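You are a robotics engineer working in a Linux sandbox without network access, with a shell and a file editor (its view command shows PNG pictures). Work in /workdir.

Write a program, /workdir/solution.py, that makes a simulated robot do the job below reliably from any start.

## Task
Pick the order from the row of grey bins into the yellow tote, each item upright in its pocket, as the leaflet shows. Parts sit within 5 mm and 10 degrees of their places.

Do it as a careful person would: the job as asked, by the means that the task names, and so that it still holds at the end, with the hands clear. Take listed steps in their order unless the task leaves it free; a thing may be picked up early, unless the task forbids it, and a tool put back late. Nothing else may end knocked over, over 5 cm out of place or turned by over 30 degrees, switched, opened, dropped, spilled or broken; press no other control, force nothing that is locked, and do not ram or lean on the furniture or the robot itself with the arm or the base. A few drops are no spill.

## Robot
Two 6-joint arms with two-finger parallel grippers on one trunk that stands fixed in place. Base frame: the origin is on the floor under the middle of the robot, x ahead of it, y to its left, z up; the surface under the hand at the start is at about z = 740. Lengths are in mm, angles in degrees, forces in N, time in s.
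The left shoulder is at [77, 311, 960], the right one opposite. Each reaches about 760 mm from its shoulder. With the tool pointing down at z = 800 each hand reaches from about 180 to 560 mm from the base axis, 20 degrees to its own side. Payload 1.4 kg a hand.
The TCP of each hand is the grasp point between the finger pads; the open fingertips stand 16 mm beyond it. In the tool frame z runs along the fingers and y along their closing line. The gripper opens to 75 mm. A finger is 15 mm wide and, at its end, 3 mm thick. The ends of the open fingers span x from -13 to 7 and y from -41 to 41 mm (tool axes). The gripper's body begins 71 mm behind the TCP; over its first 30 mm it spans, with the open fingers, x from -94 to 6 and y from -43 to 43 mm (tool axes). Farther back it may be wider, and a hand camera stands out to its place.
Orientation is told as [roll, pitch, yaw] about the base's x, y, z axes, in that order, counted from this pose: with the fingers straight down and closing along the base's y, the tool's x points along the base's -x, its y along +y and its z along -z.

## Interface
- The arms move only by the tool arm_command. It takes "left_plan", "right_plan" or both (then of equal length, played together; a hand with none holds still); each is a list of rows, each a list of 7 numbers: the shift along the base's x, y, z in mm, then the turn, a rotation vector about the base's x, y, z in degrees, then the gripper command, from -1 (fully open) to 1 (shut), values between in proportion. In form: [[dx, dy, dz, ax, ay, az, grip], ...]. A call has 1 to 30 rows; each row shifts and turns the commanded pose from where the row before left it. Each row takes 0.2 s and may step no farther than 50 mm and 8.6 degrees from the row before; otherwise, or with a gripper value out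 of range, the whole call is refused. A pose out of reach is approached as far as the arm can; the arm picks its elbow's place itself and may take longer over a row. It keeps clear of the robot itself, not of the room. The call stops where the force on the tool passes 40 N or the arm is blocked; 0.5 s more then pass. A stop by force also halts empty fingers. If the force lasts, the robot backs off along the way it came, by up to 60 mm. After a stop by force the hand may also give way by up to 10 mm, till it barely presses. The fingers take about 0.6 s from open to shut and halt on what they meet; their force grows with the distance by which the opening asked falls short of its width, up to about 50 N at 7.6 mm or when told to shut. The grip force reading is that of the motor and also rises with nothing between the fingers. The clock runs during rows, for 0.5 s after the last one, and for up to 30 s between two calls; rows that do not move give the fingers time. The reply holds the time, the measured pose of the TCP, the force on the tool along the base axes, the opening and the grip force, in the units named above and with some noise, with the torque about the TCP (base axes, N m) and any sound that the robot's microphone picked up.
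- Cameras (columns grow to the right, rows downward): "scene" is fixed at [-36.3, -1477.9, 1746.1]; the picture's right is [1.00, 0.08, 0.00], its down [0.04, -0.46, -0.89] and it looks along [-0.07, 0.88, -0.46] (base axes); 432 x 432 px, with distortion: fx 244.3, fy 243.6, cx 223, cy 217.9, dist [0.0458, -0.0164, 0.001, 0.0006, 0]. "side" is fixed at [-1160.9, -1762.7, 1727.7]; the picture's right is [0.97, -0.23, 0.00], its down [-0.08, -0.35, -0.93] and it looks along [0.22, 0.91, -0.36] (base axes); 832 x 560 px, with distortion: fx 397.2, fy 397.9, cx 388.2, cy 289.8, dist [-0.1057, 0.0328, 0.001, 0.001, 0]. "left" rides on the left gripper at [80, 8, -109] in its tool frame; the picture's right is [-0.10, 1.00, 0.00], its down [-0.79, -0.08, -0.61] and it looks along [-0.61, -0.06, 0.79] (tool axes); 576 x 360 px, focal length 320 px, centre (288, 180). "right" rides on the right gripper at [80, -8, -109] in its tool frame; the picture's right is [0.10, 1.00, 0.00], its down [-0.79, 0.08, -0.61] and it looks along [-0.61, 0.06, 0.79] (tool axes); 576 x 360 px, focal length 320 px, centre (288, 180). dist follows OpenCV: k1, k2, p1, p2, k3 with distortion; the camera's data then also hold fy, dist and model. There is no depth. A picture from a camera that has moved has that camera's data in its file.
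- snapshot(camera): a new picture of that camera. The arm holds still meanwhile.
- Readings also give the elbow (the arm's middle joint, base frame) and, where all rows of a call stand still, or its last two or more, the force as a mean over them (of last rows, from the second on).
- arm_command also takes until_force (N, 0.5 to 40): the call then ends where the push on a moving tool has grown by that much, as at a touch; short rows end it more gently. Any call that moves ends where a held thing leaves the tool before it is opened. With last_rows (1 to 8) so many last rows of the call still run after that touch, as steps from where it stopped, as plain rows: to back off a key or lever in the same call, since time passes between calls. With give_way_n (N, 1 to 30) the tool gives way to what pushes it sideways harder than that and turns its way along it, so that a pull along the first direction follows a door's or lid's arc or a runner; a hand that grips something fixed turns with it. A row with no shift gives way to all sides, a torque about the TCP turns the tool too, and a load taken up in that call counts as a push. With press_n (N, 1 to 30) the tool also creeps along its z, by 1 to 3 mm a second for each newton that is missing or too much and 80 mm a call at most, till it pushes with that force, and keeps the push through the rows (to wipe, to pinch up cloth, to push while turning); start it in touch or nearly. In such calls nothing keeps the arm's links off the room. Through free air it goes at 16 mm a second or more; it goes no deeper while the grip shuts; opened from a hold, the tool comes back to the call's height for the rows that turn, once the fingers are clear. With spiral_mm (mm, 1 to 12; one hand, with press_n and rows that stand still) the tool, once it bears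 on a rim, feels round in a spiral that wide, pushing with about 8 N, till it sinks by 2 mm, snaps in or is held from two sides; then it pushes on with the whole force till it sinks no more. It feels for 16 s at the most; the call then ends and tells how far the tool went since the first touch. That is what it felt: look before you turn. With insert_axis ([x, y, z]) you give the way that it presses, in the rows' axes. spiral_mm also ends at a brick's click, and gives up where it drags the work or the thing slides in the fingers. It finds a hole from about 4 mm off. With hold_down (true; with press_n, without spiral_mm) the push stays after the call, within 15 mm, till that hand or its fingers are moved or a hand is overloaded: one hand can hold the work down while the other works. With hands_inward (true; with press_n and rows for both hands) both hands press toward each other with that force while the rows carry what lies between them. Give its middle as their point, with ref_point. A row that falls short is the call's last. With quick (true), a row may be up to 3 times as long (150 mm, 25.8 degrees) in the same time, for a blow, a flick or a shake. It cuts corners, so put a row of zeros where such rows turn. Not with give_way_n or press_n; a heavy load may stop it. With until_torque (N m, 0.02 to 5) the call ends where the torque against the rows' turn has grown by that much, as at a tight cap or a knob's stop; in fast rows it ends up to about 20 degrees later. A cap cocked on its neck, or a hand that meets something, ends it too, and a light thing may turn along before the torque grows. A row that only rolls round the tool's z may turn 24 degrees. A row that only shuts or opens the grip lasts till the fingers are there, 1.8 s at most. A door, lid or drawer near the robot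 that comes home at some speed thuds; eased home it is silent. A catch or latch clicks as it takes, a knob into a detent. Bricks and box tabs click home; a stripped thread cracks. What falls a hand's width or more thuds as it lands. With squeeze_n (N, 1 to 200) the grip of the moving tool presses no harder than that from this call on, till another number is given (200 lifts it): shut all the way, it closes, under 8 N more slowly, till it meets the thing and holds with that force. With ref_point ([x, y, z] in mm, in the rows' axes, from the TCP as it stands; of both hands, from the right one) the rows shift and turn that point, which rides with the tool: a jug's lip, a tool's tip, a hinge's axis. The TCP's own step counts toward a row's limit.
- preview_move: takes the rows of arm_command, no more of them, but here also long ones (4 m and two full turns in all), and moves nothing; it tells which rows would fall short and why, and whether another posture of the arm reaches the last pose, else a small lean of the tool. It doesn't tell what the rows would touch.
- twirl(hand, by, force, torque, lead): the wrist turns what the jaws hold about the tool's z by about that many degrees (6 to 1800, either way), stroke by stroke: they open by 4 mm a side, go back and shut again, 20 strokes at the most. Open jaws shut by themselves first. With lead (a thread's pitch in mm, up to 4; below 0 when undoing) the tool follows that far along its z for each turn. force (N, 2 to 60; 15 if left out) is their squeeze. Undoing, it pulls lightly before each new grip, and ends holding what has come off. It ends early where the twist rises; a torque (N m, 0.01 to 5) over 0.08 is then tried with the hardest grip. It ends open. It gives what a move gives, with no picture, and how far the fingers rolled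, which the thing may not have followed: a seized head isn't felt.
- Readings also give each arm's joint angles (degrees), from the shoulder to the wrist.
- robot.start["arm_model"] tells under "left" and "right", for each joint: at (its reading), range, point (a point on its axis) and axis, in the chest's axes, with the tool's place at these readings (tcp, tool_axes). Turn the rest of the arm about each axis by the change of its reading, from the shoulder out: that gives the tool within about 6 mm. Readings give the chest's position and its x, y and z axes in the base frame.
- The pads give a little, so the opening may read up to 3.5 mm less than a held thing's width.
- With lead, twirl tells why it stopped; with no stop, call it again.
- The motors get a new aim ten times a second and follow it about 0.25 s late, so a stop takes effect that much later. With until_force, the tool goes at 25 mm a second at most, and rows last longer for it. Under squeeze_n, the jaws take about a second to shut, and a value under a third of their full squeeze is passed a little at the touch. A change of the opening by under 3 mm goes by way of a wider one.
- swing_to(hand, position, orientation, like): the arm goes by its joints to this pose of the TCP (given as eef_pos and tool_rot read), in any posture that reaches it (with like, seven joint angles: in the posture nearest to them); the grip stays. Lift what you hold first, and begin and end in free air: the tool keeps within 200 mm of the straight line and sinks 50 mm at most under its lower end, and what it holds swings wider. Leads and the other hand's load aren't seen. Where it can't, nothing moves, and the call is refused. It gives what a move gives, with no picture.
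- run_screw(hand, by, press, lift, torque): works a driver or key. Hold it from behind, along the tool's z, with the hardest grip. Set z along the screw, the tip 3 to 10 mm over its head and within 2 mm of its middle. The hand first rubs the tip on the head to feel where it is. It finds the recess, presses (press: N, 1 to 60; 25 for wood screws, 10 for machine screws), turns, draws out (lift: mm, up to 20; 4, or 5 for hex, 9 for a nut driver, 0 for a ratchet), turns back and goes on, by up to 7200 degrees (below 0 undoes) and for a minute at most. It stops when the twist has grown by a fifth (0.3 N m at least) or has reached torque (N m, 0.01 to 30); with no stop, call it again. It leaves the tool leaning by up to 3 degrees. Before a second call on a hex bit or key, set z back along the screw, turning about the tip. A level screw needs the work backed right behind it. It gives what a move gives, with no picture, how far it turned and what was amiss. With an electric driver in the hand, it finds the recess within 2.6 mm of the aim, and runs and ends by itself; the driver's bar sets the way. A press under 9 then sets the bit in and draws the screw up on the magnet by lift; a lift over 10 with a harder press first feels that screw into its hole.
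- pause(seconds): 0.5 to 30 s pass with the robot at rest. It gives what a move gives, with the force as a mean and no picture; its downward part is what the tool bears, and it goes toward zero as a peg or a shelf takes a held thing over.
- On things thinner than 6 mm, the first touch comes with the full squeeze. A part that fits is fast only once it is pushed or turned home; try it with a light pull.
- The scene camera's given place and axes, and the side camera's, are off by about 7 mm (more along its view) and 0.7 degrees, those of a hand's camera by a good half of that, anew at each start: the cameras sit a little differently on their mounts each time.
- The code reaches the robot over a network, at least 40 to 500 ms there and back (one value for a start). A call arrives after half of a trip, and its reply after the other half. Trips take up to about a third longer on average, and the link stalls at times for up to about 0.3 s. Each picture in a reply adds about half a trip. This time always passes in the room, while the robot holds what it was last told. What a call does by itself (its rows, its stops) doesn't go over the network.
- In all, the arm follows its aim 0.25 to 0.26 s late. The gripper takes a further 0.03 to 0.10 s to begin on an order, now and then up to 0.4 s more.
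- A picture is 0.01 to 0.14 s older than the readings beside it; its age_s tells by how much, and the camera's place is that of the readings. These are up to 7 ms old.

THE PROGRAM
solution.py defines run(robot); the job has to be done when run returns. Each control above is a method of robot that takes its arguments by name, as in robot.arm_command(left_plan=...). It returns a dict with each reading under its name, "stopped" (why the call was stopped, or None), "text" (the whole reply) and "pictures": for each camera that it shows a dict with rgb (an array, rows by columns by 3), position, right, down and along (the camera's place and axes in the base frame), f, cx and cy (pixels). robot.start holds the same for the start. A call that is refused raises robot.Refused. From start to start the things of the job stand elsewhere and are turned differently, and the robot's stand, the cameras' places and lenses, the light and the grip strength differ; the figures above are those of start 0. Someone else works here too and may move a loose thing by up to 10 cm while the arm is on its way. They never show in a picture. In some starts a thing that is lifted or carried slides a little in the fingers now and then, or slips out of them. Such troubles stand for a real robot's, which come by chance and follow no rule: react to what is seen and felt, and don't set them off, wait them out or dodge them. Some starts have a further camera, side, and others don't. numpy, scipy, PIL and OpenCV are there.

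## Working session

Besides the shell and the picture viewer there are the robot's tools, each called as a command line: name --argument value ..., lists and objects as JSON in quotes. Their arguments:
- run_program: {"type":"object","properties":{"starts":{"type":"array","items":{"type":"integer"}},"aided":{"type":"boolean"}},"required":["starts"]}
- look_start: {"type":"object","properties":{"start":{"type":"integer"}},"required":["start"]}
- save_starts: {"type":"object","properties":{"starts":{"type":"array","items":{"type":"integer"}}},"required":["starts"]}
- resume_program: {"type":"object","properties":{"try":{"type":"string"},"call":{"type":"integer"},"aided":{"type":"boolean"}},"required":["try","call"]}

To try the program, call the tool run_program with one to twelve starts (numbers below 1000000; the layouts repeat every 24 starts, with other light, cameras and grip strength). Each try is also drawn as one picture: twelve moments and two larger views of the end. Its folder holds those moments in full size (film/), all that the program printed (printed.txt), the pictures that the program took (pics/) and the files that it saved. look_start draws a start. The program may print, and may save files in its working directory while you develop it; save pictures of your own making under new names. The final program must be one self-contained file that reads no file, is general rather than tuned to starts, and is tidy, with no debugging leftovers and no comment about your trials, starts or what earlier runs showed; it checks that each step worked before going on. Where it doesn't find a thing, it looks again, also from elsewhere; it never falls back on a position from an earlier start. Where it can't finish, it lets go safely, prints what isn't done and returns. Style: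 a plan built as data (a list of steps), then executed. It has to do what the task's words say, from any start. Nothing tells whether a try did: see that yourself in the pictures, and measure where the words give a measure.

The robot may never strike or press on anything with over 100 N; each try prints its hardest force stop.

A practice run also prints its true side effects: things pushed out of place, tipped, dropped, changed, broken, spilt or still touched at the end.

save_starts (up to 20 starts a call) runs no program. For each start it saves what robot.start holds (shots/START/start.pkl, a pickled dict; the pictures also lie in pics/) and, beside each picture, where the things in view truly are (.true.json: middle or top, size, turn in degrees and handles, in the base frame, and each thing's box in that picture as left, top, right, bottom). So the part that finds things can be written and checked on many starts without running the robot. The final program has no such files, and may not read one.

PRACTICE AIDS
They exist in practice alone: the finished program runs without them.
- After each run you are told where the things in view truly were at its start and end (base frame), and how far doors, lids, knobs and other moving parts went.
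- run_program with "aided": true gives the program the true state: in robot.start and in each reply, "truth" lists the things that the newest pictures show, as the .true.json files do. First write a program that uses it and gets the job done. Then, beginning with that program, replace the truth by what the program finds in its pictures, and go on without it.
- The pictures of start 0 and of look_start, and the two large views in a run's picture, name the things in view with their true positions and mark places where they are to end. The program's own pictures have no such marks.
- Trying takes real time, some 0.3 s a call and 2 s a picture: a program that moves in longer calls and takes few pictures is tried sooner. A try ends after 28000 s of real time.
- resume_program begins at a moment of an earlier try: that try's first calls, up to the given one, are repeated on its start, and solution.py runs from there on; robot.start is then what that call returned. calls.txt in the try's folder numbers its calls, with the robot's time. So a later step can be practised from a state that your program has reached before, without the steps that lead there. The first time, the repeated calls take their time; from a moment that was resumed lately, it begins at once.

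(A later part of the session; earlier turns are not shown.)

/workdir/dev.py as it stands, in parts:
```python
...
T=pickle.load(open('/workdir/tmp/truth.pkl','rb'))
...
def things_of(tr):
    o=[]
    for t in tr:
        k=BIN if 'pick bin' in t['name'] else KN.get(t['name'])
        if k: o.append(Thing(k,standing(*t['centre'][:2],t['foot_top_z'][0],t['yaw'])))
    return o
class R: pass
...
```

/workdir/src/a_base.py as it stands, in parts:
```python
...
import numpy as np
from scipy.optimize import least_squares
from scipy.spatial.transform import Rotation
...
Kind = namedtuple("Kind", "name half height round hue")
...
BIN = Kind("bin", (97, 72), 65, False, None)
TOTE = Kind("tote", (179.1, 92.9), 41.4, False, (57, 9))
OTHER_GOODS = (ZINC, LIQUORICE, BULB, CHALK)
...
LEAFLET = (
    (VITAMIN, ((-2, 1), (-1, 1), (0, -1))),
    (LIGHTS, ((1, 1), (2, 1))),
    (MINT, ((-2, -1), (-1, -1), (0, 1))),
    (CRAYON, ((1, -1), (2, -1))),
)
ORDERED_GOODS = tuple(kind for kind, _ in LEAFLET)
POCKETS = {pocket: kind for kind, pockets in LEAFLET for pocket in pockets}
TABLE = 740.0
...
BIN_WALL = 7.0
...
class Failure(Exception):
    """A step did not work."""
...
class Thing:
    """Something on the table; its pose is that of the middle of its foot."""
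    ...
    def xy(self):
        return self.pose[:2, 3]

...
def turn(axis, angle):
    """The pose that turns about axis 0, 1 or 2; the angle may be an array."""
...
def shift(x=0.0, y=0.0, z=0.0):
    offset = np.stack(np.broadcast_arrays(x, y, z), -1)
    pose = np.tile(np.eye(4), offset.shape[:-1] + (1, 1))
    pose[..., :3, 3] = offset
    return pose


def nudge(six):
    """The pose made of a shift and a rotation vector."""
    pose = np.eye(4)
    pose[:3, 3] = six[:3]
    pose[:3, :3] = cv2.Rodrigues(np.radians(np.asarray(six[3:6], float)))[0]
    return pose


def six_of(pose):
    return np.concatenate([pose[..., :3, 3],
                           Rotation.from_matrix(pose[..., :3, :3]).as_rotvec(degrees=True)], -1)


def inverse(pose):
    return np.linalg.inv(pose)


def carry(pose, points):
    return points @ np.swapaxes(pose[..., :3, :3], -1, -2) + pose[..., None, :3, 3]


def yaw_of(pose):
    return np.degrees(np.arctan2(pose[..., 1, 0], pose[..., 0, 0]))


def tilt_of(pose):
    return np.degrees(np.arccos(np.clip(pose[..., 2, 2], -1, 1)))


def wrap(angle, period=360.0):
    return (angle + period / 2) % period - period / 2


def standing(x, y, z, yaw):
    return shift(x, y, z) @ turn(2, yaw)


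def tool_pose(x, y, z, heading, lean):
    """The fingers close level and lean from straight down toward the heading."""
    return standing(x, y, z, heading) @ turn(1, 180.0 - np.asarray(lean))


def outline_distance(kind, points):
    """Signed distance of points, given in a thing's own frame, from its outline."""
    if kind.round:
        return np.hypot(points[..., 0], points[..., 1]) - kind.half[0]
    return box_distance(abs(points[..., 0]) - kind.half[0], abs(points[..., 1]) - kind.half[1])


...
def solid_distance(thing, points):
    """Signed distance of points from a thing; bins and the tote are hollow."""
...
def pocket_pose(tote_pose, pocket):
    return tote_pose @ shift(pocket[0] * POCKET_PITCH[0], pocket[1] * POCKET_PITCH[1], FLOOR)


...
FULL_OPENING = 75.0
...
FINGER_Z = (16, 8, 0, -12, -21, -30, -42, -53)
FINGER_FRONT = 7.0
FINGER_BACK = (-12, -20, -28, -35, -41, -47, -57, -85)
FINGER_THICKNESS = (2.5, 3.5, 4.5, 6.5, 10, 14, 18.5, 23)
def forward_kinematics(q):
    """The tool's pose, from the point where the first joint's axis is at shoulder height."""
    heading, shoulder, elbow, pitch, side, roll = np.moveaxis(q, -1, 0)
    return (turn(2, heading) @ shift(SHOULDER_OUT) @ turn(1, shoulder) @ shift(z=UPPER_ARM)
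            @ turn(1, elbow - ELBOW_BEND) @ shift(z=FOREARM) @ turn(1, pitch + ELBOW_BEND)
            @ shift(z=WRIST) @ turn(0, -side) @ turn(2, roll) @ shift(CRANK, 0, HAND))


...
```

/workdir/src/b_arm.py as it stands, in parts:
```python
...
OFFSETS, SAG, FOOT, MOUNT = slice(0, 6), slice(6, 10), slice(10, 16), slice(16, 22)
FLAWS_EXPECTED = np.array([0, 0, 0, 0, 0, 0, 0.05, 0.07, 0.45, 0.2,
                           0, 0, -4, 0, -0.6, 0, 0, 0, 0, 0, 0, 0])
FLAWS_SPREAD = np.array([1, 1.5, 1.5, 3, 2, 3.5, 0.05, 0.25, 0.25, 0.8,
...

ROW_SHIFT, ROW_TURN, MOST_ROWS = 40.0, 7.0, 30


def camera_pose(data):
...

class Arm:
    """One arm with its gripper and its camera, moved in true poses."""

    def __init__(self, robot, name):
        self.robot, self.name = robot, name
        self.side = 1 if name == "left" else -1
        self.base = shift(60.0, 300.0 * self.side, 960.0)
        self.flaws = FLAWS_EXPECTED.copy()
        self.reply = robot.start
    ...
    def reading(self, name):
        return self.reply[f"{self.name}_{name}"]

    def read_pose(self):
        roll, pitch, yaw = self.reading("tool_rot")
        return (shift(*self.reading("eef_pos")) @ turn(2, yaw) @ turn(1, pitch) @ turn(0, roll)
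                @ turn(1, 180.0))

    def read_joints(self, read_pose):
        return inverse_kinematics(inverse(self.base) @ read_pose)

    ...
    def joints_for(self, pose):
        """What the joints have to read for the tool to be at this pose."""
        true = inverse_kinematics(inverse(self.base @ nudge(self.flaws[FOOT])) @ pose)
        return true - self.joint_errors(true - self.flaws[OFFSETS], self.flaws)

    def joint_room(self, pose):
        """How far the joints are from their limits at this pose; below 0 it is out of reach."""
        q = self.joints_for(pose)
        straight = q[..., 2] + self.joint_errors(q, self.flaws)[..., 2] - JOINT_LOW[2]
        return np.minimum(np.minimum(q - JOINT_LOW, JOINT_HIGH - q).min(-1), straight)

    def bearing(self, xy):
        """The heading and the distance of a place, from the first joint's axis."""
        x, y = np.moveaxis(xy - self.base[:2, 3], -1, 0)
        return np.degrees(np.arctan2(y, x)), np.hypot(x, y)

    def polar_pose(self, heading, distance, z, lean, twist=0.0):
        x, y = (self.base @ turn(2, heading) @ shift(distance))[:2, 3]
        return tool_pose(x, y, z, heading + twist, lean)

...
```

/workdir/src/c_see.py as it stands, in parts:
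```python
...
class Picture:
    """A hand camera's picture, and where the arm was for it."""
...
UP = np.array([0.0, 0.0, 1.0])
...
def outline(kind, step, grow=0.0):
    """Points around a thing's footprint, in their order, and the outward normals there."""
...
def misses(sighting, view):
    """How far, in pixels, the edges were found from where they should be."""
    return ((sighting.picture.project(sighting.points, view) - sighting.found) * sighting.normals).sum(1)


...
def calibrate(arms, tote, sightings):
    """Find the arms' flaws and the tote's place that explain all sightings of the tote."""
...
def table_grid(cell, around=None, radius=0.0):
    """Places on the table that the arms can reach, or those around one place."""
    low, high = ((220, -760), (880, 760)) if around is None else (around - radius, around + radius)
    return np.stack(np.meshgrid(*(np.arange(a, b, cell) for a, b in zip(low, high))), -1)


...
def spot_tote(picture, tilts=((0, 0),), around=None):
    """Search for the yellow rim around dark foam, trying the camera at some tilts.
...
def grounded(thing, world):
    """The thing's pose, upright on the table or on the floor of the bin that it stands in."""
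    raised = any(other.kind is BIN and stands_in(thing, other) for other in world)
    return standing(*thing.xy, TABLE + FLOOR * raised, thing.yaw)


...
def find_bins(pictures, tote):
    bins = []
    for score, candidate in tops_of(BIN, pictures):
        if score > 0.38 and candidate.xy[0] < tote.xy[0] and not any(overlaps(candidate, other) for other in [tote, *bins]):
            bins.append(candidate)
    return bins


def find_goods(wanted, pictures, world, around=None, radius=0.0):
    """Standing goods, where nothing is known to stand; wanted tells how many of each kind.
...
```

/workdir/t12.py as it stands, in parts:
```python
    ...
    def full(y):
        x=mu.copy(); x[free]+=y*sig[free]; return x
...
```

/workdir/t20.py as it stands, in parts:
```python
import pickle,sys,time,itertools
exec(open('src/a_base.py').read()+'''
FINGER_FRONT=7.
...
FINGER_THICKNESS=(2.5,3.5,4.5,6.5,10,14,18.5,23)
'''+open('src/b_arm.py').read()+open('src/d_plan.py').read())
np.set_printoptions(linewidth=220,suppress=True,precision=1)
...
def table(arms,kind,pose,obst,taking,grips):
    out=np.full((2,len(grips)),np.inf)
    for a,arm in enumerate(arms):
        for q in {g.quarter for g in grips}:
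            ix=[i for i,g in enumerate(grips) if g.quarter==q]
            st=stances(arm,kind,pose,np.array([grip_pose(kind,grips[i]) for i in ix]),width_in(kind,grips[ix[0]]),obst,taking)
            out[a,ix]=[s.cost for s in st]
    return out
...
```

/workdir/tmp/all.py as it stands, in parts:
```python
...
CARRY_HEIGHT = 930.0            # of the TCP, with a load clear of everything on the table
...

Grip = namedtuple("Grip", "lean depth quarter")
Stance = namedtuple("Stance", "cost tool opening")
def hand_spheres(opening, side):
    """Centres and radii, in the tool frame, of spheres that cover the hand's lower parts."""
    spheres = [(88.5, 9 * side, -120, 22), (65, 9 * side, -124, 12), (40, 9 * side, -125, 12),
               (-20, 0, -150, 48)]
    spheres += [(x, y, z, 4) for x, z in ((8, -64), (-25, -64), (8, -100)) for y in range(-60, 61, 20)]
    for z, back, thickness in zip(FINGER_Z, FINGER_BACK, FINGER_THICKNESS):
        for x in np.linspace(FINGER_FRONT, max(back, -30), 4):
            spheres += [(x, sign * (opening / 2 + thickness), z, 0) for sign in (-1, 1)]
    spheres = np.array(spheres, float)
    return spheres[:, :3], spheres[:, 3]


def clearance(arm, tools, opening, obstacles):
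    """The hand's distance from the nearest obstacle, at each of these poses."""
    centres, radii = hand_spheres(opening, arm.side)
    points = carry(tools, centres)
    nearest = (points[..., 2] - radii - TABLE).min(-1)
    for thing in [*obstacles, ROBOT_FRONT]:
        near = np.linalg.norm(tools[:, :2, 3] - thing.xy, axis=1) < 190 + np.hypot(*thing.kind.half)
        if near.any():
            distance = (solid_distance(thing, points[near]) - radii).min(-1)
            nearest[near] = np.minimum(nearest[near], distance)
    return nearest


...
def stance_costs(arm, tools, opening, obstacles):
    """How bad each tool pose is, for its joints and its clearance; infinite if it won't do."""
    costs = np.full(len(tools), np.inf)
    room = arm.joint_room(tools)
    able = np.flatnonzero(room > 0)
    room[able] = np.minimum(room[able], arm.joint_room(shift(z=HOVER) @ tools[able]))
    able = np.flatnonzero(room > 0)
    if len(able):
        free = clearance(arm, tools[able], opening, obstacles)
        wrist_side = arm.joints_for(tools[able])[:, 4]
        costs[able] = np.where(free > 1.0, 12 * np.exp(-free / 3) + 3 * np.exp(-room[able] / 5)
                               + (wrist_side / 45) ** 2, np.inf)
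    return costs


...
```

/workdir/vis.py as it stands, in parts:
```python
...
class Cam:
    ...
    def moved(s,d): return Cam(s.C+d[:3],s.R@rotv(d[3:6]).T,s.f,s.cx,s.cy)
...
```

View /workdir/tmp/m.png

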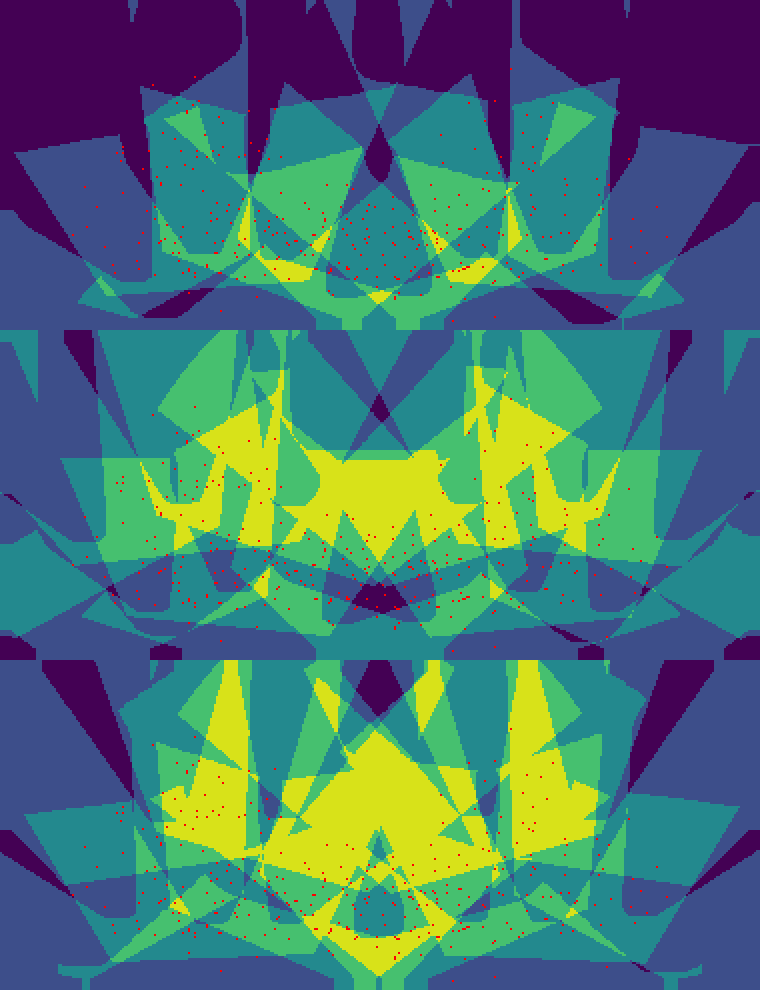

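```bash
cd /workdir && python3 - <<'E'
s=open('src/b_arm.py').read()
s=s.replace('''FLAWS_EXPECTED = np.array([0, 0, 0, 0, 0, 0, 0.05, 0.07, 0.45, 0.2,
                           0, 0, -4, 0, -0.6, 0, 0, 0, 0, 0, 0, 0])''','''FLAWS_EXPECTED = np.array([0, 0, 0, 0, 0, 0, 0.05, 0.1, 0.5, 0.8,
                           0, 0, -7, 0, -0.9, 0, 0, 0, 0, 0, 0, 0])''')
s=s.replace("ROW_SHIFT, ROW_TURN, MOST_ROWS = 40.0, 7.0, 30","ROW_SHIFT, ROW_TURN, MOST_ROWS = 40.0, 7.0, 30\nCARRY_HEIGHT = 930.0            # of the TCP, with a load clear of everything on the table\nSQUEEZE = 30.0")
s=s.replace('''class Arm:''','''def steps_between(reads):
    """The shifts and turns that lead from each of these poses to the next."""
    turns = reads[1:, :3, :3] @ np.swapaxes(reads[:-1, :3, :3], 1, 2)
    return np.hstack([np.diff(reads[:, :3, 3], axis=0), Rotation.from_matrix(turns).as_rotvec(degrees=True)])


def play(arms, paths, **options):
    """Lead arms along paths, each a function from the share of the way to the read poses.

    Gives the reason if the robot stopped on the way.
    """
    count = 1
    while True:
        steps = [steps_between(path(np.linspace(0, 1, count + 1))) for path in paths]
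        sizes = np.linalg.norm(np.concatenate(steps).reshape(-1, 2, 3), axis=2) / (ROW_SHIFT, ROW_TURN)
        if sizes.max() <= 1:
            break
        count += 1
    for first in range(0, count + 1, MOST_ROWS):
        plans = {}
        for arm, its_steps in zip(arms, steps):
            rows = np.vstack([its_steps, np.zeros(6)])[first:first + MOST_ROWS]
            plans[f"{arm.name}_plan"] = [[*row, 1 - 2 * arm.opening / FULL_OPENING] for row in rows.tolist()]
        reply = arms[0].robot.arm_command(**plans, **options)
        for arm in arms:
            arm.reply = reply
        if reply["stopped"]:
            return reply["stopped"]
    return None


class Arm:''')
s+='''
    def reachable(self, poses):
        """The poses, each leaned out as little as it takes to be within reach."""
        leaned = poses[..., None, :, :] @ turn(1, -np.arange(0.0, 30.0, 0.5))
        choice = np.minimum(self.joint_room(leaned), 0.5).argmax(-1)
        return np.take_along_axis(leaned, choice[..., None, None, None], -3)[..., 0, :, :]

    def line(self, goal):
        start = self.pose
        turned = Rotation.from_matrix(start[:3, :3].T @ goal[:3, :3]).as_rotvec()

        def path(shares):
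            poses = shift(*np.outer(goal[:3, 3] - start[:3, 3], shares)) @ start
            poses[:, :3, :3] = start[:3, :3] @ Rotation.from_rotvec(np.outer(shares, turned)).as_matrix()
            reads = self.base @ forward_kinematics(self.joints_for(self.reachable(poses)))
            reads[0] = self.read_pose()
            return reads
        return path

    def arc(self, goal):
        """A path by the joints, which never sinks below the straight line."""
        start, end = self.read_joints(self.read_pose()), self.joints_for(self.reachable(goal))

        def path(shares):
            reads = self.base @ forward_kinematics(start + np.outer(shares, end - start))
            heights = reads[:, 2, 3]
            reads[:, 2, 3] = np.maximum(heights, heights[0] + shares * (heights[-1] - heights[0]))
            return reads
        return path

    def follow(self, path, **options):
        stopped = play([self], [path], **options)
        if self.load and self.reading("width") < 0.5 * self.load.width:
            self.load, dropped = None, self.load
            raise Failure(f"the {dropped.thing.kind.name} slipped out of the fingers")
        return stopped

    def go(self, path):
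        stopped = self.follow(path)
        if stopped:
            raise Failure(f"the {self.name} arm was stopped: {stopped}")

    def feel_to(self, goal, force=9.0):
        """Go straight to a pose, slowly; tells whether something was touched on the way."""
        return bool(self.follow(self.line(goal), until_force=force))

    def settle(self, goal, within=0.8):
        """Go straight to a pose, and make up for what the soft joints stay behind."""
        for _ in range(5):
            miss = six_of(inverse(goal) @ self.pose)
            if np.linalg.norm(miss[:3]) < within and np.linalg.norm(miss[3:]) < within / 2:
                return
            self.go(self.line(goal))

    def rise(self):
        if self.pose[2, 3] < CARRY_HEIGHT - 12:
            self.go(self.line(at_height(self.pose, CARRY_HEIGHT)))

    def travel(self, goal):
        """Up, across and down to a pose."""
        self.rise()
        self.go(self.arc(at_height(goal, max(goal[2, 3], CARRY_HEIGHT))))
        if goal[2, 3] < CARRY_HEIGHT:
            self.go(self.line(goal))

    def set_fingers(self, opening):
        self.opening = float(opening)
        rows = [[0.0] * 6 + [1 - 2 * self.opening / FULL_OPENING]] * 3
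        self.reply = self.robot.arm_command(**{f"{self.name}_plan": rows}, squeeze_n=SQUEEZE)

    def look(self):
        return Picture(self, self.robot.snapshot(camera=self.name)["pictures"][self.name])

    def view_of(self, place, twist=0.0, least_lean=0.0):
        """A pose from which the camera looks down on a place as steeply as the arm can."""
        heading, distance = self.bearing(place[:2])
        z, leans = CARRY_HEIGHT + 15, np.arange(least_lean, 60.0, 2.0)
        cameras = tool_pose(0.0, 0.0, z, 0.0, leans) @ self.mount
        ahead = cameras[:, 0, 3] + (cameras[:, 2, 3] - place[2]) * np.tan(np.radians(leans + 24))
        poses = np.array([self.polar_pose(heading, max(distance - gap, 200.0), z, lean, twist)
                          for gap, lean in zip(ahead, leans)])
        return poses[np.minimum(self.joint_room(poses), 6.0).argmax()]
'''
open('src/b_arm.py','w').write(s)
s=open('src/a_base.py').read()
s=s.replace('''def tool_pose(''','''def at_height(pose, z):
    return shift(z=z - pose[2, 3]) @ pose


def tool_pose(''')
open('src/a_base.py','w').write(s)
s=open('src/c_see.py').read()
s=s.replace("((220, -760), (880, 760))","((170, -720), (840, 720))")
open('src/c_see.py','w').write(s)
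E
cat > src/d_plan.py <<'E'


# ---------------------------------------------------------------------------------------------
# Choosing grips
# ---------------------------------------------------------------------------------------------

HOVER = 40.0                    # how far above its goal the tool is aimed
PICK_PLAY = (22.0, 14.0)        # what the opening may exceed the width by, to take a thing
RELEASE_PLAY = 9.0
RELEASE_RISES = (0.0, 7.0, 14.0)    # how far above a pocket's floor a thing may be let go
REGRIP_COST = 10.0
ROBOT_FRONT = Thing(Kind("robot", (142, 410), 155, False, None), shift(z=TABLE))

Grip = namedtuple("Grip", "lean depth quarter")
# A way to stand at a thing: the tool's pose, the fingers' opening, and what speaks against it.
Stance = namedtuple("Stance", "cost tool opening rise")


@dataclass
class Load:
    """What a hand holds; hold is the tool's pose in the thing's frame."""
    thing: Thing
    hold: np.ndarray
    width: float


def hand_spheres(opening, side):
    """Centres and radii, in the tool frame, of spheres that cover the hand's lower parts."""
    camera = shift(88.5, 9 * side, -120) @ turn(1, -37.5)
    corners = np.array([(x, y, z) for x in (-9, 9) for y in (-9, 9) for z in (-9, 9)], float)
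    spheres = [(*corner, 7) for corner in carry(camera, corners)]
    spheres += [(65, 9 * side, -124, 12), (40, 9 * side, -125, 12), (-20, 0, -150, 48)]
    spheres += [(x, y, z, 4) for x, z in ((8, -64), (-25, -64), (8, -100)) for y in range(-60, 61, 20)]
    for z, back, thickness in zip(FINGER_Z, FINGER_BACK, FINGER_THICKNESS):
        for x in np.linspace(FINGER_FRONT, max(back, -30), 4):
            spheres += [(x, sign * (opening / 2 + thickness), z, 0) for sign in (-1, 1)]
    spheres = np.array(spheres, float)
    return spheres[:, :3], spheres[:, 3]


def clearance(arm, tools, opening, obstacles):
    """The hand's distance from the nearest obstacle, at each of these poses."""
    centres, radii = hand_spheres(opening, arm.side)
    points = carry(tools, centres)
    middles = carry(tools, np.array([[30.0, 0.0, -55.0]]))[:, 0, :2]
    nearest = (points[..., 2] - radii - TABLE).min(-1)
    for thing in [*obstacles, ROBOT_FRONT]:
        near = np.linalg.norm(middles - thing.xy, axis=1) < 125 + np.hypot(*thing.kind.half)
        if near.any():
            distance = (solid_distance(thing, points[near]) - radii).min(-1)
            nearest[near] = np.minimum(nearest[near], distance)
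    return nearest


def pose_costs(arm, tools, opening, obstacles):
    """How bad each tool pose is, for its joints and its clearance; infinite if it won't do."""
    costs = np.full(len(tools), np.inf)
    room = np.where(tools[:, 1, 3] * arm.side > -260, arm.joint_room(tools), 0.0)
    able = np.flatnonzero(room > 1.5)
    room[able] = np.minimum(room[able], arm.joint_room(shift(z=HOVER) @ tools[able]) + 1.0)
    able = np.flatnonzero(room > 1.5)
    if len(able):
        free = clearance(arm, tools[able], opening, obstacles)
        wrist_side = arm.joints_for(tools[able])[:, 4]
        costs[able] = np.where(free > 1.0, 12 * np.exp(-free / 3) + 4 * np.exp(-room[able] / 6)
                               + (wrist_side / 45) ** 2, np.inf)
    return costs


def period_of(kind):
    """The least turn about its own axis that leaves a thing's shape as it is; fine steps if round."""
    return 10.0 if kind.round else 90.0 if kind.half[0] == kind.half[1] else 180.0


def stances(arm, kind, poses, holds, width, obstacles, purpose):
    """The best stance for each pose of a thing and each hold, to "take", "insert" or "stand" it."""
    if purpose == "take":
        options = [(0.0, min(width + play, FULL_OPENING), 1.5 * rank) for rank, play in enumerate(PICK_PLAY)]
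    else:
        options = [(rise, width + RELEASE_PLAY, rise / 3) for rise in RELEASE_RISES if purpose == "insert" or not rise]
    spins = turn(2, np.arange(0.0, 360.0, period_of(kind)))
    tools = poses[:, None, None] @ spins @ holds[:, None]
    costs = np.concatenate([pose_costs(arm, (shift(z=rise) @ tools).reshape(-1, 4, 4), opening, obstacles)
                            .reshape(tools.shape[:3]) + extra for rise, opening, extra in options], -1)
    option, spin = np.divmod(costs.argmin(-1), len(spins))
    rises, openings, _ = np.array(options).T[:, option]
    tools = np.take_along_axis(tools, spin[..., None, None, None], 2)[:, :, 0]
    return Stance(costs.min(-1), shift(z=rises) @ tools, openings, rises)


def stance(arm, kind, pose, hold, width, obstacles, purpose):
    return Stance(*(part[0, 0] for part in stances(arm, kind, pose[None], hold[None], width, obstacles, purpose)))


def grips_for(kind):
    quarters = (0, 90) if period_of(kind) == 180 else (0,)
    return [Grip(lean, depth, quarter) for quarter in quarters for lean in range(0, 71, 5) for depth in (12, 18, 25)]


def width_in(kind, grip):
    return 2.0 * kind.half[1 if grip.quarter == 0 else 0]


def hold_of(kind, grip):
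    return tool_pose(0.0, 0.0, kind.height - grip.depth, grip.quarter, grip.lean)


def grip_costs(arms, kind, poses, obstacles, purpose, wanted=True):
    """The cost of each wanted grip of each arm at each of these poses of a thing."""
    grips = grips_for(kind)
    costs = np.full((len(poses), len(arms), len(grips)), np.inf)
    own = np.array([(grip.lean / 85) ** 2 + 0.6 * np.exp((12 - grip.depth) / 4) for grip in grips])
    for arm, its_costs, its_wanted in zip(arms, costs.swapaxes(0, 1), np.broadcast_to(wanted, costs.shape[1:])):
        for quarter in (0, 90):
            chosen = [index for index, grip in enumerate(grips) if grip.quarter == quarter and its_wanted[index]]
            if chosen:
                holds = np.array([hold_of(kind, grips[index]) for index in chosen])
                width = width_in(kind, grips[chosen[0]])
                its_costs[:, chosen] = stances(arm, kind, poses, holds, width, obstacles, purpose).cost
    return costs + own


def free_spots(kind, surface, obstacles):
    """Poses where a thing can stand for a while, within the known part of the table."""
    places = table_grid(25.0).reshape(-1, 2)
    places = places[[cv2.pointPolygonTest(surface, tuple(place), True) > 25 for place in places]]
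    points = np.c_[places, np.full(len(places), TABLE + 25)]
    gap = np.min([solid_distance(thing, points) if thing.kind is not BIN else
                  abs(outline_distance(BIN, carry(inverse(thing.pose), points)) + BIN_WALL / 2) - BIN_WALL / 2
                  for thing in obstacles], 0)
    yaws = (0.0,) if kind.round else np.arange(0.0, period_of(kind), 15.0)
    return np.array([grounded(Thing(kind, standing(*place, TABLE, yaw)), obstacles)
                     for place in places[gap > np.hypot(*kind.half) + 12] for yaw in yaws])
E
cat > src/e_job.py <<'E'


# ---------------------------------------------------------------------------------------------
# The steps
# ---------------------------------------------------------------------------------------------

# Views of the whole table: inward heading, distance from the first joint's axis, height, lean.
SURVEY_VIEWS = ((-35, 280, 1020, 6), (-15, 380, 1020, 14), (-8, 240, 1000, 0),
                (10, 380, 1020, 14), (18, 260, 1000, 0), (42, 300, 1010, 5))
# Views of the tote, to calibrate on: distance short of its middle, height, lean, inward twist.
TOTE_VIEWS = ((130, 935, 12, -20), (90, 905, 30, 10), (130, 895, 45, -20), (200, 910, 58, 0))

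ANYWHERE_NEAR = np.array([30, 30, 20, 5, 5, 5.0])
TOTE_SPREAD = np.array([15, 15, 1.5, 0.3, 0.3, 4])
AIM_SPREAD = np.array([5, 5, 1.5, 0.3, 0.3, 3])
SLIDE_SPREAD = np.array([5, 1, 5, 0.3, 4, 0.5])
MOST_PULL = 44.0
TRIES = 6


class Job:
    """What is known of the table, and the steps that change it."""

    def __init__(self, robot):
        self.arms = [Arm(robot, "left"), Arm(robot, "right")]
        self.tote = None
        self.tote_home = None
        self.surface = None
        self.world = []

    def without(self, thing):
        return [other for other in self.world if other is not thing]

    def loose(self, kind):
        return [thing for thing in self.world if thing.kind is kind and not thing.pocket]

    def empty_pockets(self, kind):
        """The farthest comes first, as the hand has to reach over the nearer ones."""
        filled = {thing.pocket for thing in self.world}
        pockets = [pocket for pocket, its_kind in POCKETS.items() if its_kind is kind and pocket not in filled]
        return sorted(pockets, key=lambda pocket: -pocket_pose(self.tote.pose, pocket)[0, 3])

    def place_tote(self, pose):
        self.tote.pose = pose
        for thing in self.world:
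            if thing.pocket:
                thing.pose = pocket_pose(pose, thing.pocket)

    def park(self, arms):
        for arm in arms:
            inward, *rest = SURVEY_VIEWS[0]
            goal = arm.polar_pose(-arm.side * inward, *rest)
            if np.linalg.norm(arm.pose[:3, 3] - goal[:3, 3]) > 30:
                arm.travel(goal)

    def make_way_for(self, arm):
        self.park([other for other in self.arms if other is not arm])

    # ----- Looking -----

    def sweep(self, aside=0.0):
        """Pictures of the whole table from both hands."""
        pictures = []
        for arm in self.arms:
            self.make_way_for(arm)
            arm.rise()
            arm.opening = 0.0
            for inward, *rest in SURVEY_VIEWS:
                arm.travel(arm.polar_pose(-arm.side * (inward + aside), *rest))
                pictures.append(arm.look())
        return pictures

    def tote_view(self, arm, back, z, lean, twist):
        heading, distance = arm.bearing(self.tote.xy)
        poses = np.array([arm.polar_pose(heading, distance - back - more, z, lean, -arm.side * twist)
                          for more in range(0, 250, 5)])
        return poses[np.minimum(arm.joint_room(poses), 6.0).argmax()]

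    def calibrate_arm(self, arm, sightings):
        """Add this arm's views of the tote to the sightings, and calibrate on them."""
        self.make_way_for(arm)
        for view in TOTE_VIEWS:
            arm.travel(self.tote_view(arm, *view))
            picture = arm.look()
            if any(sighting.picture.arm is arm for sighting in sightings):
                fit = trace(picture, self.tote, [], ANYWHERE_NEAR, 25)
            else:
                tilts = [(roll, pitch) for roll in range(-6, 7, 3) for pitch in range(-6, 10, 3)]
                _, pose = spot_tote(picture, tilts, self.tote.xy)
                fit = max((trace(picture, Thing(TOTE, pose @ turn(2, flip)), [], ANYWHERE_NEAR, 10)
                           for flip in (0, 180)), key=lambda fit: fit.match)
                if fit.match < 0.8 or sightings and abs(wrap(yaw_of(fit.pose) - self.tote.yaw)) > 20:
                    raise Failure(f"the {arm.name} camera does not make out the tote")
                if not sightings:
                    self.tote.pose = standing(*fit.pose[:2, 3], TABLE, yaw_of(fit.pose))
            if fit.match > 0.7 and len(fit.sighting.points) > 100:
                sightings.append(fit.sighting)
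                calibrate(self.arms, self.tote, sightings)

    def get_bearings(self):
        """Find the tote, calibrate both arms on it, and find what else stands on the table."""
        pictures = self.sweep(self.aside())
        score, pose = max(map(spot_tote, pictures), key=lambda spotted: spotted[0])
        if score < 0.15:
            raise Failure("the tote is not to be seen")
        self.tote, sightings = Thing(TOTE, pose), []
        for arm in reversed(self.arms):
            self.calibrate_arm(arm, sightings)
        for picture in pictures:
            fit = trace(picture, self.tote, [], ANYWHERE_NEAR, 15)
            if fit.match > 0.8 and len(fit.sighting.points) > 120:
                sightings.append(fit.sighting)
        calibrate(self.arms, self.tote, sightings)
        errors = [np.median(abs(misses(sighting, inverse(sighting.picture.camera) @ self.tote.pose)))
                  for sighting in sightings]
        if max(errors) > 1.5:
            raise Failure("the views of the tote do not agree")
        self.tote_home = self.tote.xy.copy()
        self.take_stock(pictures)
        corners = [carry(thing.pose, outline(thing.kind, 20.0)[0])[:, :2] for thing in self.world]
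        self.surface = cv2.convexHull(np.concatenate(corners).astype(np.float32))

    def aside(self):
        """Each sweep is made from other headings than the one before."""
        self.sweeps = getattr(self, "sweeps", -1) + 1
        return (0.0, 9.0, -8.0)[self.sweeps % 3]

    def take_stock(self, pictures):
        """Find the bins, and all goods that are not in their pockets yet."""
        self.world = [self.tote] + [thing for thing in self.world if thing.pocket]
        self.world += find_bins(pictures, self.tote)
        wanted = {**{kind: len(self.empty_pockets(kind)) for kind in ORDERED_GOODS}, **dict.fromkeys(OTHER_GOODS, 1)}
        self.world += find_goods(wanted, pictures, self.world)

    def look_again(self):
        pictures = self.sweep(self.aside())
        arm = self.arms[1]
        arm.travel(arm.view_of(self.tote.pose[:3, 3]))
        self.find_tote(arm.look())
        self.take_stock(pictures)

    def count_goods(self):
        """Everything that the order needs has to be found before the hands go among the goods."""
        for looks_left in (2, 1, 0):
            missing = [kind.name for kind in ORDERED_GOODS if len(self.loose(kind)) < len(self.empty_pockets(kind))]
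            if not missing:
                return
            if looks_left:
                self.look_again()
        raise Failure("not found: " + ", ".join(missing))

    def find_tote(self, picture):
        """Bring the tote's place up to date; it may have been moved."""
        load = picture.arm.load
        others = self.world + ([Thing(load.thing.kind, picture.tool @ inverse(load.hold))] if load else [])
        fit = trace(picture, Thing(TOTE, standing(*self.tote.xy, TABLE, self.tote.yaw)), self.without_tote(others), TOTE_SPREAD, 10)
        if fit.match < 0.7:
            _, pose = spot_tote(picture, around=self.tote.xy)
            if pose is not None:
                self.place_tote(pose @ turn(2, 180.0 * (abs(wrap(yaw_of(pose) - self.tote.yaw)) > 90)))
                fit = trace(picture, self.tote, others, TOTE_SPREAD, 15)
        if fit.match < 0.6:
            raise Failure("the tote does not show well enough")
        self.place_tote(fit.pose)

    def without_tote(self, things):
        return [thing for thing in things if thing is not self.tote]

    def find_again(self, arm, thing):
        """Bring a thing's place up to date; if it has been moved, search around."""
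        arm.travel(arm.view_of(thing.pose[:3, 3] + 70 * UP))
        pictures = [arm.look()]
        known, others = thing.xy.copy(), self.without(thing)
        for twist in (25.0, -25.0, None):
            found = find_goods({thing.kind: 1}, pictures, others, known, 160.0)
            if found:
                thing.pose = min(found, key=lambda other: np.linalg.norm(other.xy - known)).pose
                return
            if twist:
                arm.travel(shift(z=40.0) @ arm.view_of(thing.pose[:3, 3] + 70 * UP, twist, 10.0))
                pictures.append(arm.look())
        self.world.remove(thing)
        raise Failure(f"the {thing.kind.name} is no longer where it was")

    def check_load(self, arm, picture):
        """Measure how the load sits in the fingers; it may have slid."""
        load, tool = arm.load, picture.tool
        fit = trace(picture, Thing(load.thing.kind, tool @ inverse(load.hold)), [], SLIDE_SPREAD, 12, tool)
        if fit.match > 0.4:
            load.hold = inverse(fit.pose) @ tool

    # ----- Deciding -----

    def onward_costs(self, kind, pocket, obstacles):
        """Free spots to change the grip at, and the cost of going on from each to the pocket."""
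        insert = grip_costs(self.arms, kind, pocket_pose(self.tote.pose, pocket)[None], obstacles, "insert")[0]
        spots = free_spots(kind, self.surface, obstacles)
        easiest = insert <= np.sort(insert, axis=None)[7]
        onward = grip_costs(self.arms, kind, spots, obstacles, "take", easiest & np.isfinite(insert)) + insert
        onward = onward.min((1, 2))
        best = np.argsort(onward)[:np.clip(np.isfinite(onward).sum(), 1, 200)]
        return spots[best], onward[best]

    def choose_thing(self, kind):
        """The thing for the next pocket, such that the rest of its kind have good ways too."""
        things, pockets = self.loose(kind), self.empty_pockets(kind)
        inserts = grip_costs(self.arms, kind, np.array([pocket_pose(self.tote.pose, pocket) for pocket in pockets]),
                             self.world, "insert")
        takes = [grip_costs(self.arms, kind, thing.pose[None], self.without(thing), "take")[0] for thing in things]
        costs = np.array([[min((take + insert).min(), take.min() + insert.min() + REGRIP_COST, 1e3)
                           for take in takes] for insert in inserts])
        costs[0] *= 1.5
        rows, columns = linear_sum_assignment(costs)
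        return things[columns[0]], pockets[rows[0]]

    def choose_grip(self, thing, pocket):
        """The arm and the grip that bring the thing into the pocket, or else to a spot on the way."""
        kind, others = thing.kind, self.without(thing)
        take = grip_costs(self.arms, kind, thing.pose[None], others, "take")[0]
        insert = grip_costs(self.arms, kind, pocket_pose(self.tote.pose, pocket)[None], others, "insert")[0]
        costs = take + insert
        if costs.min() > take.min() + insert.min() + REGRIP_COST:
            spots, onward = self.onward_costs(kind, pocket, others)
            wanted = np.isfinite(take) & [grip.depth == 18 and grip.lean % 10 == 0 for grip in grips_for(kind)]
            stand = grip_costs(self.arms, kind, spots, others, "stand", wanted | (take == take.min()))
            costs = np.minimum(costs, take + (stand + onward[:, None, None]).min(0) + REGRIP_COST / 2)
        if not np.isfinite(costs.min()):
            raise Failure(f"there is no way to bring the {kind.name} into its pocket")
        arm, grip = np.unravel_index(costs.argmin(), costs.shape)
        return self.arms[arm], grips_for(kind)[grip], (take + insert)[arm, grip] == costs.min()

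    # ----- Handling -----

    def take(self, arm, thing, grip):
        kind, others = thing.kind, self.without(thing)
        hold, width = hold_of(kind, grip), width_in(kind, grip)
        plan = stance(arm, kind, thing.pose, hold, width, others, "take")
        hover = at_height(plan.tool, max(plan.tool[2, 3] + HOVER, thing.pose[2, 3] + kind.height + 24))
        arm.opening = plan.opening
        arm.travel(hover)
        fit = trace(arm.look(), thing, others, AIM_SPREAD, 15)
        if fit.match < 0.35 or np.linalg.norm(fit.pose[:2, 3] - thing.xy) > 10:
            raise Failure(f"the {kind.name} is not where it was seen")
        seen = standing(*fit.pose[:3, 3], yaw_of(fit.pose))
        goal = seen @ inverse(thing.pose) @ plan.tool
        arm.settle(at_height(goal, hover[2, 3]), 1.5)
        if arm.feel_to(goal):
            raise Failure(f"the hand met something on its way to the {kind.name}")
        arm.settle(goal, 1.2)
        arm.set_fingers(0.0)
        if not -5.0 < arm.reading("width") - width < 3.0:
            arm.set_fingers(plan.opening)
            raise Failure(f"the fingers did not close on the {kind.name}")
        spun = seen @ turn(2, yaw_of(inverse(seen) @ goal @ inverse(hold)))
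        offset = six_of(inverse(arm.pose) @ spun @ hold) * (1, 0, 1, 0, 1, 0)
        arm.load = Load(thing, hold @ inverse(nudge(offset)), width)
        self.world.remove(thing)
        arm.rise()

    def let_go(self, arm, opening):
        """Open the fingers and draw back a little; gives the thing, where it was left."""
        load, arm.load = arm.load, None
        load.thing.pose = arm.pose @ inverse(load.hold)
        self.world.append(load.thing)
        arm.set_fingers(opening)
        arm.go(arm.line(shift(z=HOVER + 5) @ arm.pose))
        return load.thing

    def stand_aside(self, arm, pocket):
        """Stand the load on a free spot, if possible one from which the pocket can be reached."""
        load, kind = arm.load, arm.load.thing.kind
        for spots, onward in (self.onward_costs(kind, pocket, self.world), (free_spots(kind, self.surface, self.world), 0)):
            plans = stances(arm, kind, spots, load.hold[None], load.width, self.world, "stand")
            costs = plans.cost[:, 0] + onward
            if np.isfinite(costs.min()):
                break
        else:
            raise Failure(f"there is no free spot for the {kind.name}")
        best = costs.argmin()
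        foot = plans.tool[best, 0] @ inverse(load.hold)
        arm.travel(shift(z=HOVER) @ foot @ load.hold)
        self.check_load(arm, arm.look())
        arm.settle(shift(z=12.0) @ foot @ load.hold, 1.5)
        arm.feel_to(shift(z=-5.0) @ foot @ load.hold, 5.0)
        thing = self.let_go(arm, plans.opening[best, 0])
        thing.pose = grounded(thing, self.world)
        arm.rise()

    def insert(self, arm, pocket):
        """Put the load into the pocket; tells whether that could be done with this grip."""
        load, kind = arm.load, arm.load.thing.kind
        aim = (pocket_pose(self.tote.pose, pocket)[:3, 3] + self.tote.pose[:3, 3]) / 2 + 30 * UP
        arm.travel(arm.view_of(aim, least_lean=10.0))
        picture = arm.look()
        self.check_load(arm, picture)
        self.find_tote(picture)
        plan = stance(arm, kind, pocket_pose(self.tote.pose, pocket), load.hold, load.width, self.world, "insert")
        if not np.isfinite(plan.cost):
            return False
        foot = shift(z=-plan.rise) @ plan.tool @ inverse(load.hold)
        arm.travel(shift(z=HOVER + 4) @ foot @ load.hold)
        self.check_load(arm, arm.look())
        goal = foot @ load.hold
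        arm.settle(shift(z=HOVER) @ goal)
        for height in (32.0, 20.0):
            if arm.feel_to(shift(z=height) @ goal):
                break
        else:
            arm.feel_to(at_height(arm.pose, goal[2, 3] + plan.rise - 1.0))
        if arm.pose[2, 3] - goal[2, 3] > plan.rise + 5:
            arm.rise()
            return False
        thing = self.let_go(arm, plan.opening)
        thing.pose, thing.pocket = pocket_pose(self.tote.pose, pocket), pocket
        return True

    def sits_right(self, thing, picture):
        fit = trace(picture, thing, self.world, AIM_SPREAD * (1, 1, 3, 6, 6, 1), 10)
        middle = shift(z=thing.kind.height / 2)
        return fit.match > 0.35 and np.linalg.norm((fit.pose @ middle - thing.pose @ middle)[:3, 3]) < 6

    def fill(self, kind):
        """Bring one thing of this kind into its pocket."""
        for _ in range(3):
            if not self.loose(kind):
                self.look_again()
            if not self.loose(kind):
                raise Failure(f"no {kind.name} is to be seen")
            thing, pocket = self.choose_thing(kind)
            looker = min(self.arms, key=lambda arm: arm.bearing(thing.xy)[1])
            self.make_way_for(looker)
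            looker.rise()
            looker.opening = FULL_OPENING
            self.find_again(looker, thing)
            arm, grip, direct = self.choose_grip(thing, pocket)
            self.make_way_for(arm)
            self.take(arm, thing, grip)
            if direct and (self.insert(arm, pocket) or self.insert(arm, pocket)):
                if not self.sits_right(thing, arm.look()):
                    print("doubt about", kind.name)
                arm.rise()
                return
            self.stand_aside(arm, pocket)
        raise Failure(f"the {kind.name} does not get into its pocket")

    def recover(self):
        """Put down whatever is held, and lift the hands."""
        for arm in self.arms:
            if arm.load:
                arm.rise()
                self.stand_aside(arm, self.empty_pockets(arm.load.thing.kind)[0])
            arm.rise()

    def clear_hands(self):
        self.park(self.arms)


Step = namedtuple("Step", "text action arguments")


def build_plan():
    plan = [Step("find the tote and the goods", Job.get_bearings, ()),
            Step("count the goods", Job.count_goods, ())]
    for kind, pockets in LEAFLET:
        plan += [Step(f"put {kind.name} {number + 1} into its pocket", Job.fill, (kind,))
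                 for number in range(len(pockets))]
    return plan + [Step("take the hands clear", Job.clear_hands, ())]


def run(robot):
    job = Job(robot)
    for step in build_plan():
        for _ in range(3):
            try:
                step.action(job, *step.arguments)
                break
            except (Failure, robot.Refused) as trouble:
                print(f"{step.text}: {trouble}")
                job.recover()
        else:
            print(f"NOT DONE: {step.text}")
E
sed -i 's/^from scipy.optimize import least_squares/from scipy.optimize import least_squares, linear_sum_assignment/' src/a_base.py
cat > hooks.py <<'E'


# ===== development hooks (not part of the final program) =====
import pickle as _pk, time as _time, traceback as _tb, sys as _sys
np.set_printoptions(precision=1, suppress=True, linewidth=200)
_LOG = []; _REC = []; _ST = {'truth': {}, 'n': 0, 'pic': 0, 'clock': 0}
def _log(*a): _LOG.append(f"[{_ST['n']:3d} {_ST['clock']:5.0f}] " + ' '.join(str(x) for x in a))
class _Robot:
    def __init__(s, r): s.r = r; s.start = r.start; s.Refused = r.Refused
    def arm_command(s, **k):
        _ST['n'] += 1
        o = s.r.arm_command(**k); _ST['clock'] = o.get('clock', 0)
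        extra = [l for l in o['text'].split('\n') if not l.startswith(('left_', 'right_', 'clock', 'chest')) and 'allow a turn' not in l]
        if extra or o['stopped']: _log('   reply', o['stopped'], extra)
        return o
    def snapshot(s, **k):
        _ST['n'] += 1; o = s.r.snapshot(**k); _ST['last_truth'] = o.get('truth'); return o
_look = Arm.look
def _look2(s):
    p = _look(s); _ST['pic'] += 1; p.number = _ST['pic']; p.truth = _ST['last_truth']
    _REC.append(dict(n=p.number, call=_ST['n'], arm=s.name, joints=p.joints, flaws=s.flaws.copy(), opening=p.opening, truth=p.truth, fits=[],
                     hold=s.load and (s.load.thing.kind.name, s.load.hold.copy()), world=[(t.kind.name, t.pose.copy(), t.pocket) for t in _ST['job'].world]))
    return p
Arm.look = _look2
_trace = trace
def trace(picture, thing, others, spread, reach, pivot=None):
    f = _trace(picture, thing, others, spread, reach, pivot); who = _sys._getframe(1).f_code.co_name
    if not who.startswith(('<list', 'confirm')):
        pv = thing.pose if pivot is None else pivot
        ch = six_of(inverse(pv) @ f.pose @ inverse(thing.pose) @ pv)
        _log('  trace', who, 'pic', picture.number, thing.kind.name[:7], f'match {f.match:.2f}', 'n', len(f.sighting.points) if f.sighting else 0, 'change', ch, 'at', f.pose[:3, 3])
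        _REC[picture.number - 1]['fits'].append((who, thing.kind.name, thing.pose.copy(), f.pose.copy(), f.match, pivot is not None, thing.pocket))
    return f
def _wrap(cls, name, before=None, after=None):
    if not hasattr(cls, name): return
    fn = getattr(cls, name)
    def w(s, *a, **k):
        if before: _log(name, *before(s, *a, **k))
        t = _time.process_time(); r = fn(s, *a, **k)
        if after: _log(name, *after(s, r, *a, **k), f'cpu {_time.process_time()-t:.1f}')
        return r
    setattr(cls, name, w)
def _things(w): return ' '.join(f"{t.kind.name[:3]}({t.xy[0]:.0f},{t.xy[1]:.0f},{t.yaw:.0f}|{getattr(t,'score',0):.2f})" for t in w)
_err = lambda arm, g: (arm.name[0], 'miss', (arm.pose - g)[:3, 3], six_of(inverse(g) @ arm.pose)[3:], 'F', arm.reading('wrist_force'), 'q', arm.read_joints(arm.read_pose()).round(0))
_wrap(Job, 'take_stock', after=lambda s, r, *a: (_things(s.world),))
_wrap(Job, 'get_bearings', after=lambda s, r: ('\n', *(str(a.flaws.round(2).tolist()) + '\n' for a in s.arms)))
_wrap(Job, 'fill', before=lambda s, k, *a: ('=========', k.name, *a))
_wrap(Job, 'find_again', after=lambda s, r, arm, t: (arm.name, _things([t])))
_wrap(Job, 'choose_grip', after=lambda s, r, t, p: (p, r[0].name, *r[1:]))
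_wrap(Job, 'stand_aside', after=lambda s, r, *a: (_things(s.world[-1:]),))
_wrap(Job, 'insert', after=lambda s, r, *a: (r,))
_wrap(Arm, 'settle', after=lambda s, r, g, *a: _err(s, g))
_wrap(Arm, 'feel_to', after=lambda s, r, g, *a, **k: (r, *_err(s, g)))
_wrap(Arm, 'set_fingers', after=lambda s, r, o: (s.name[0], o, s.reading('width'), s.reading('finger_force')))
_stance = stance
def stance(*a):
    r = _stance(*a); _log('  stance', a[-1], f'cost {r.cost:.1f} open {r.opening} rise {r.rise}', r.tool[:3, 3], f'hd {yaw_of(r.tool @ turn(1, 180)):.0f} lean {180 - tilt_of(r.tool):.0f}',
                          'clear', clearance(a[0], r.tool[None], r.opening, a[5]), 'room', a[0].joint_room(r.tool).round(1)); return r
_init = Job.__init__
def _init2(s, robot): _init(s, robot); _ST['job'] = s
Job.__init__ = _init2
_print = print
def print(*a): _log('PRINT', *a); _print(*a)
_run = run
def run(robot):
    try: _run(_Robot(robot))
    except Exception: _log(_tb.format_exc()); _print(_tb.format_exc()[-600:])
    finally:
        _log('end cpu', _time.process_time())
        open('log.txt', 'w').write('\n'.join(_LOG) + '\n')
        _pk.dump(dict(rec=_REC, mounts={a.name: a.mount for a in _ST['job'].arms}, flaws={a.name: a.flaws for a in _ST['job'].arms}), open('rec.pkl', 'wb'))
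E
cat > build.sh <<'E'
#!/bin/bash
# build.sh -> clean solution.py ; build.sh dev -> with logging hooks
cd /workdir; cat src/[a-z]_*.py > solution.py
[ "$1" = dev ] && cat hooks.py >> solution.py
python3 -m py_compile solution.py && wc -l solution.py
E
chmod +x build.sh; ./build.sh dev
cat > t28.py <<'E'
from dev import *
for s in (6,10):
    r=R(); r.start=pickle.load(open(f'shots/{s}/start.pkl','rb')); j=Job(r); j.world=things_of(T[s]); j.tote=[t for t in j.world if t.kind is TOTE][0]
    j.surface=cv2.convexHull(np.concatenate([carry(t.pose,outline(t.kind,20.)[0])[:,:2] for t in j.world]).astype('f4'))
    for kind,ps in LEAFLET:
        for _ in ps:
            t0=time.time(); t,p=j.choose_thing(kind); a,g,d=j.choose_grip(t,p); print(kind.name,p,a.name,g,d,round(time.time()-t0,1),a.view_of(t.pose[:3,3]+70*UP)[:3,3]); t.pocket=p; t.pose=pocket_pose(j.tote.pose,p)
E
python3 t28.py
```

```text
1451 solution.py
vitamin jar (-2, 1) left Grip(lean=50, depth=18, quarter=0) True 0.3 [433.  284.1 945. ]
vitamin jar (-1, 1) left Grip(lean=60, depth=12, quarter=0) True 0.2 [507.9 356.9 945. ]
vitamin jar (0, -1) left Grip(lean=45, depth=12, quarter=0) True 0.2 [303.1 237.2 945. ]
fairy light box (1, 1) right Grip(lean=50, depth=18, quarter=0) True 0.0 [383.1  65.5 945. ]
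fairy light box (2, 1) left Grip(lean=45, depth=25, quarter=0) False 0.2 [570.4 221.7 945. ]
mint tin (0, 1) right Grip(lean=60, depth=12, quarter=0) True 0.2 [ 579.7 -338.9  945. ]
mint tin (-2, -1) left Grip(lean=50, depth=12, quarter=0) True 0.3 [ 389.7 -134.5  945. ]
mint tin (-1, -1) right Grip(lean=50, depth=12, quarter=0) True 0.2 [ 505.9 -288.3  945. ]
crayon box (1, -1) right Grip(lean=35, depth=18, quarter=90) True 0.1 [ 378.1 -553.   945. ]
crayon box (2, -1) right Grip(lean=25, depth=12, quarter=90) True 0.0 [ 424.7 -365.6  945. ]
vitamin jar (0, -1) left Grip(lean=45, depth=25, quarter=0) True 0.3 [568.6 266.  945. ]
vitamin jar (-2, 1) left Grip(lean=45, depth=18, quarter=0) True 0.3 [472.5 390.6 945. ]
vitamin jar (-1, 1) left Grip(lean=40, depth=25, quarter=0) True 0.2 [376.1 273.3 945. ]
fairy light box (1, 1) left Grip(lean=20, depth=25, quarter=0) True 0.1 [354.3 169.  945. ]
fairy light box (2, 1) left Grip(lean=0, depth=25, quarter=0) True 0.1 [320.4  78.5 945. ]
mint tin (-2, -1) right Grip(lean=40, depth=25, quarter=0) True 0.4 [ 576.7 -240.5  945. ]
mint tin (-1, -1) right Grip(lean=45, depth=18, quarter=0) True 0.4 [ 395.8 -171.1  945. ]
mint tin (0, 1) left Grip(lean=25, depth=25, quarter=0) True 0.3 [275.7 -15.2 945. ]
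crayon box (1, -1) right Grip(lean=15, depth=25, quarter=0) False 0.3 [ 501.3 -309.8  945. ]
crayon box (2, -1) right Grip(lean=10, depth=18, quarter=0) False 0.3 [ 349.9 -293.6  945. ]
```

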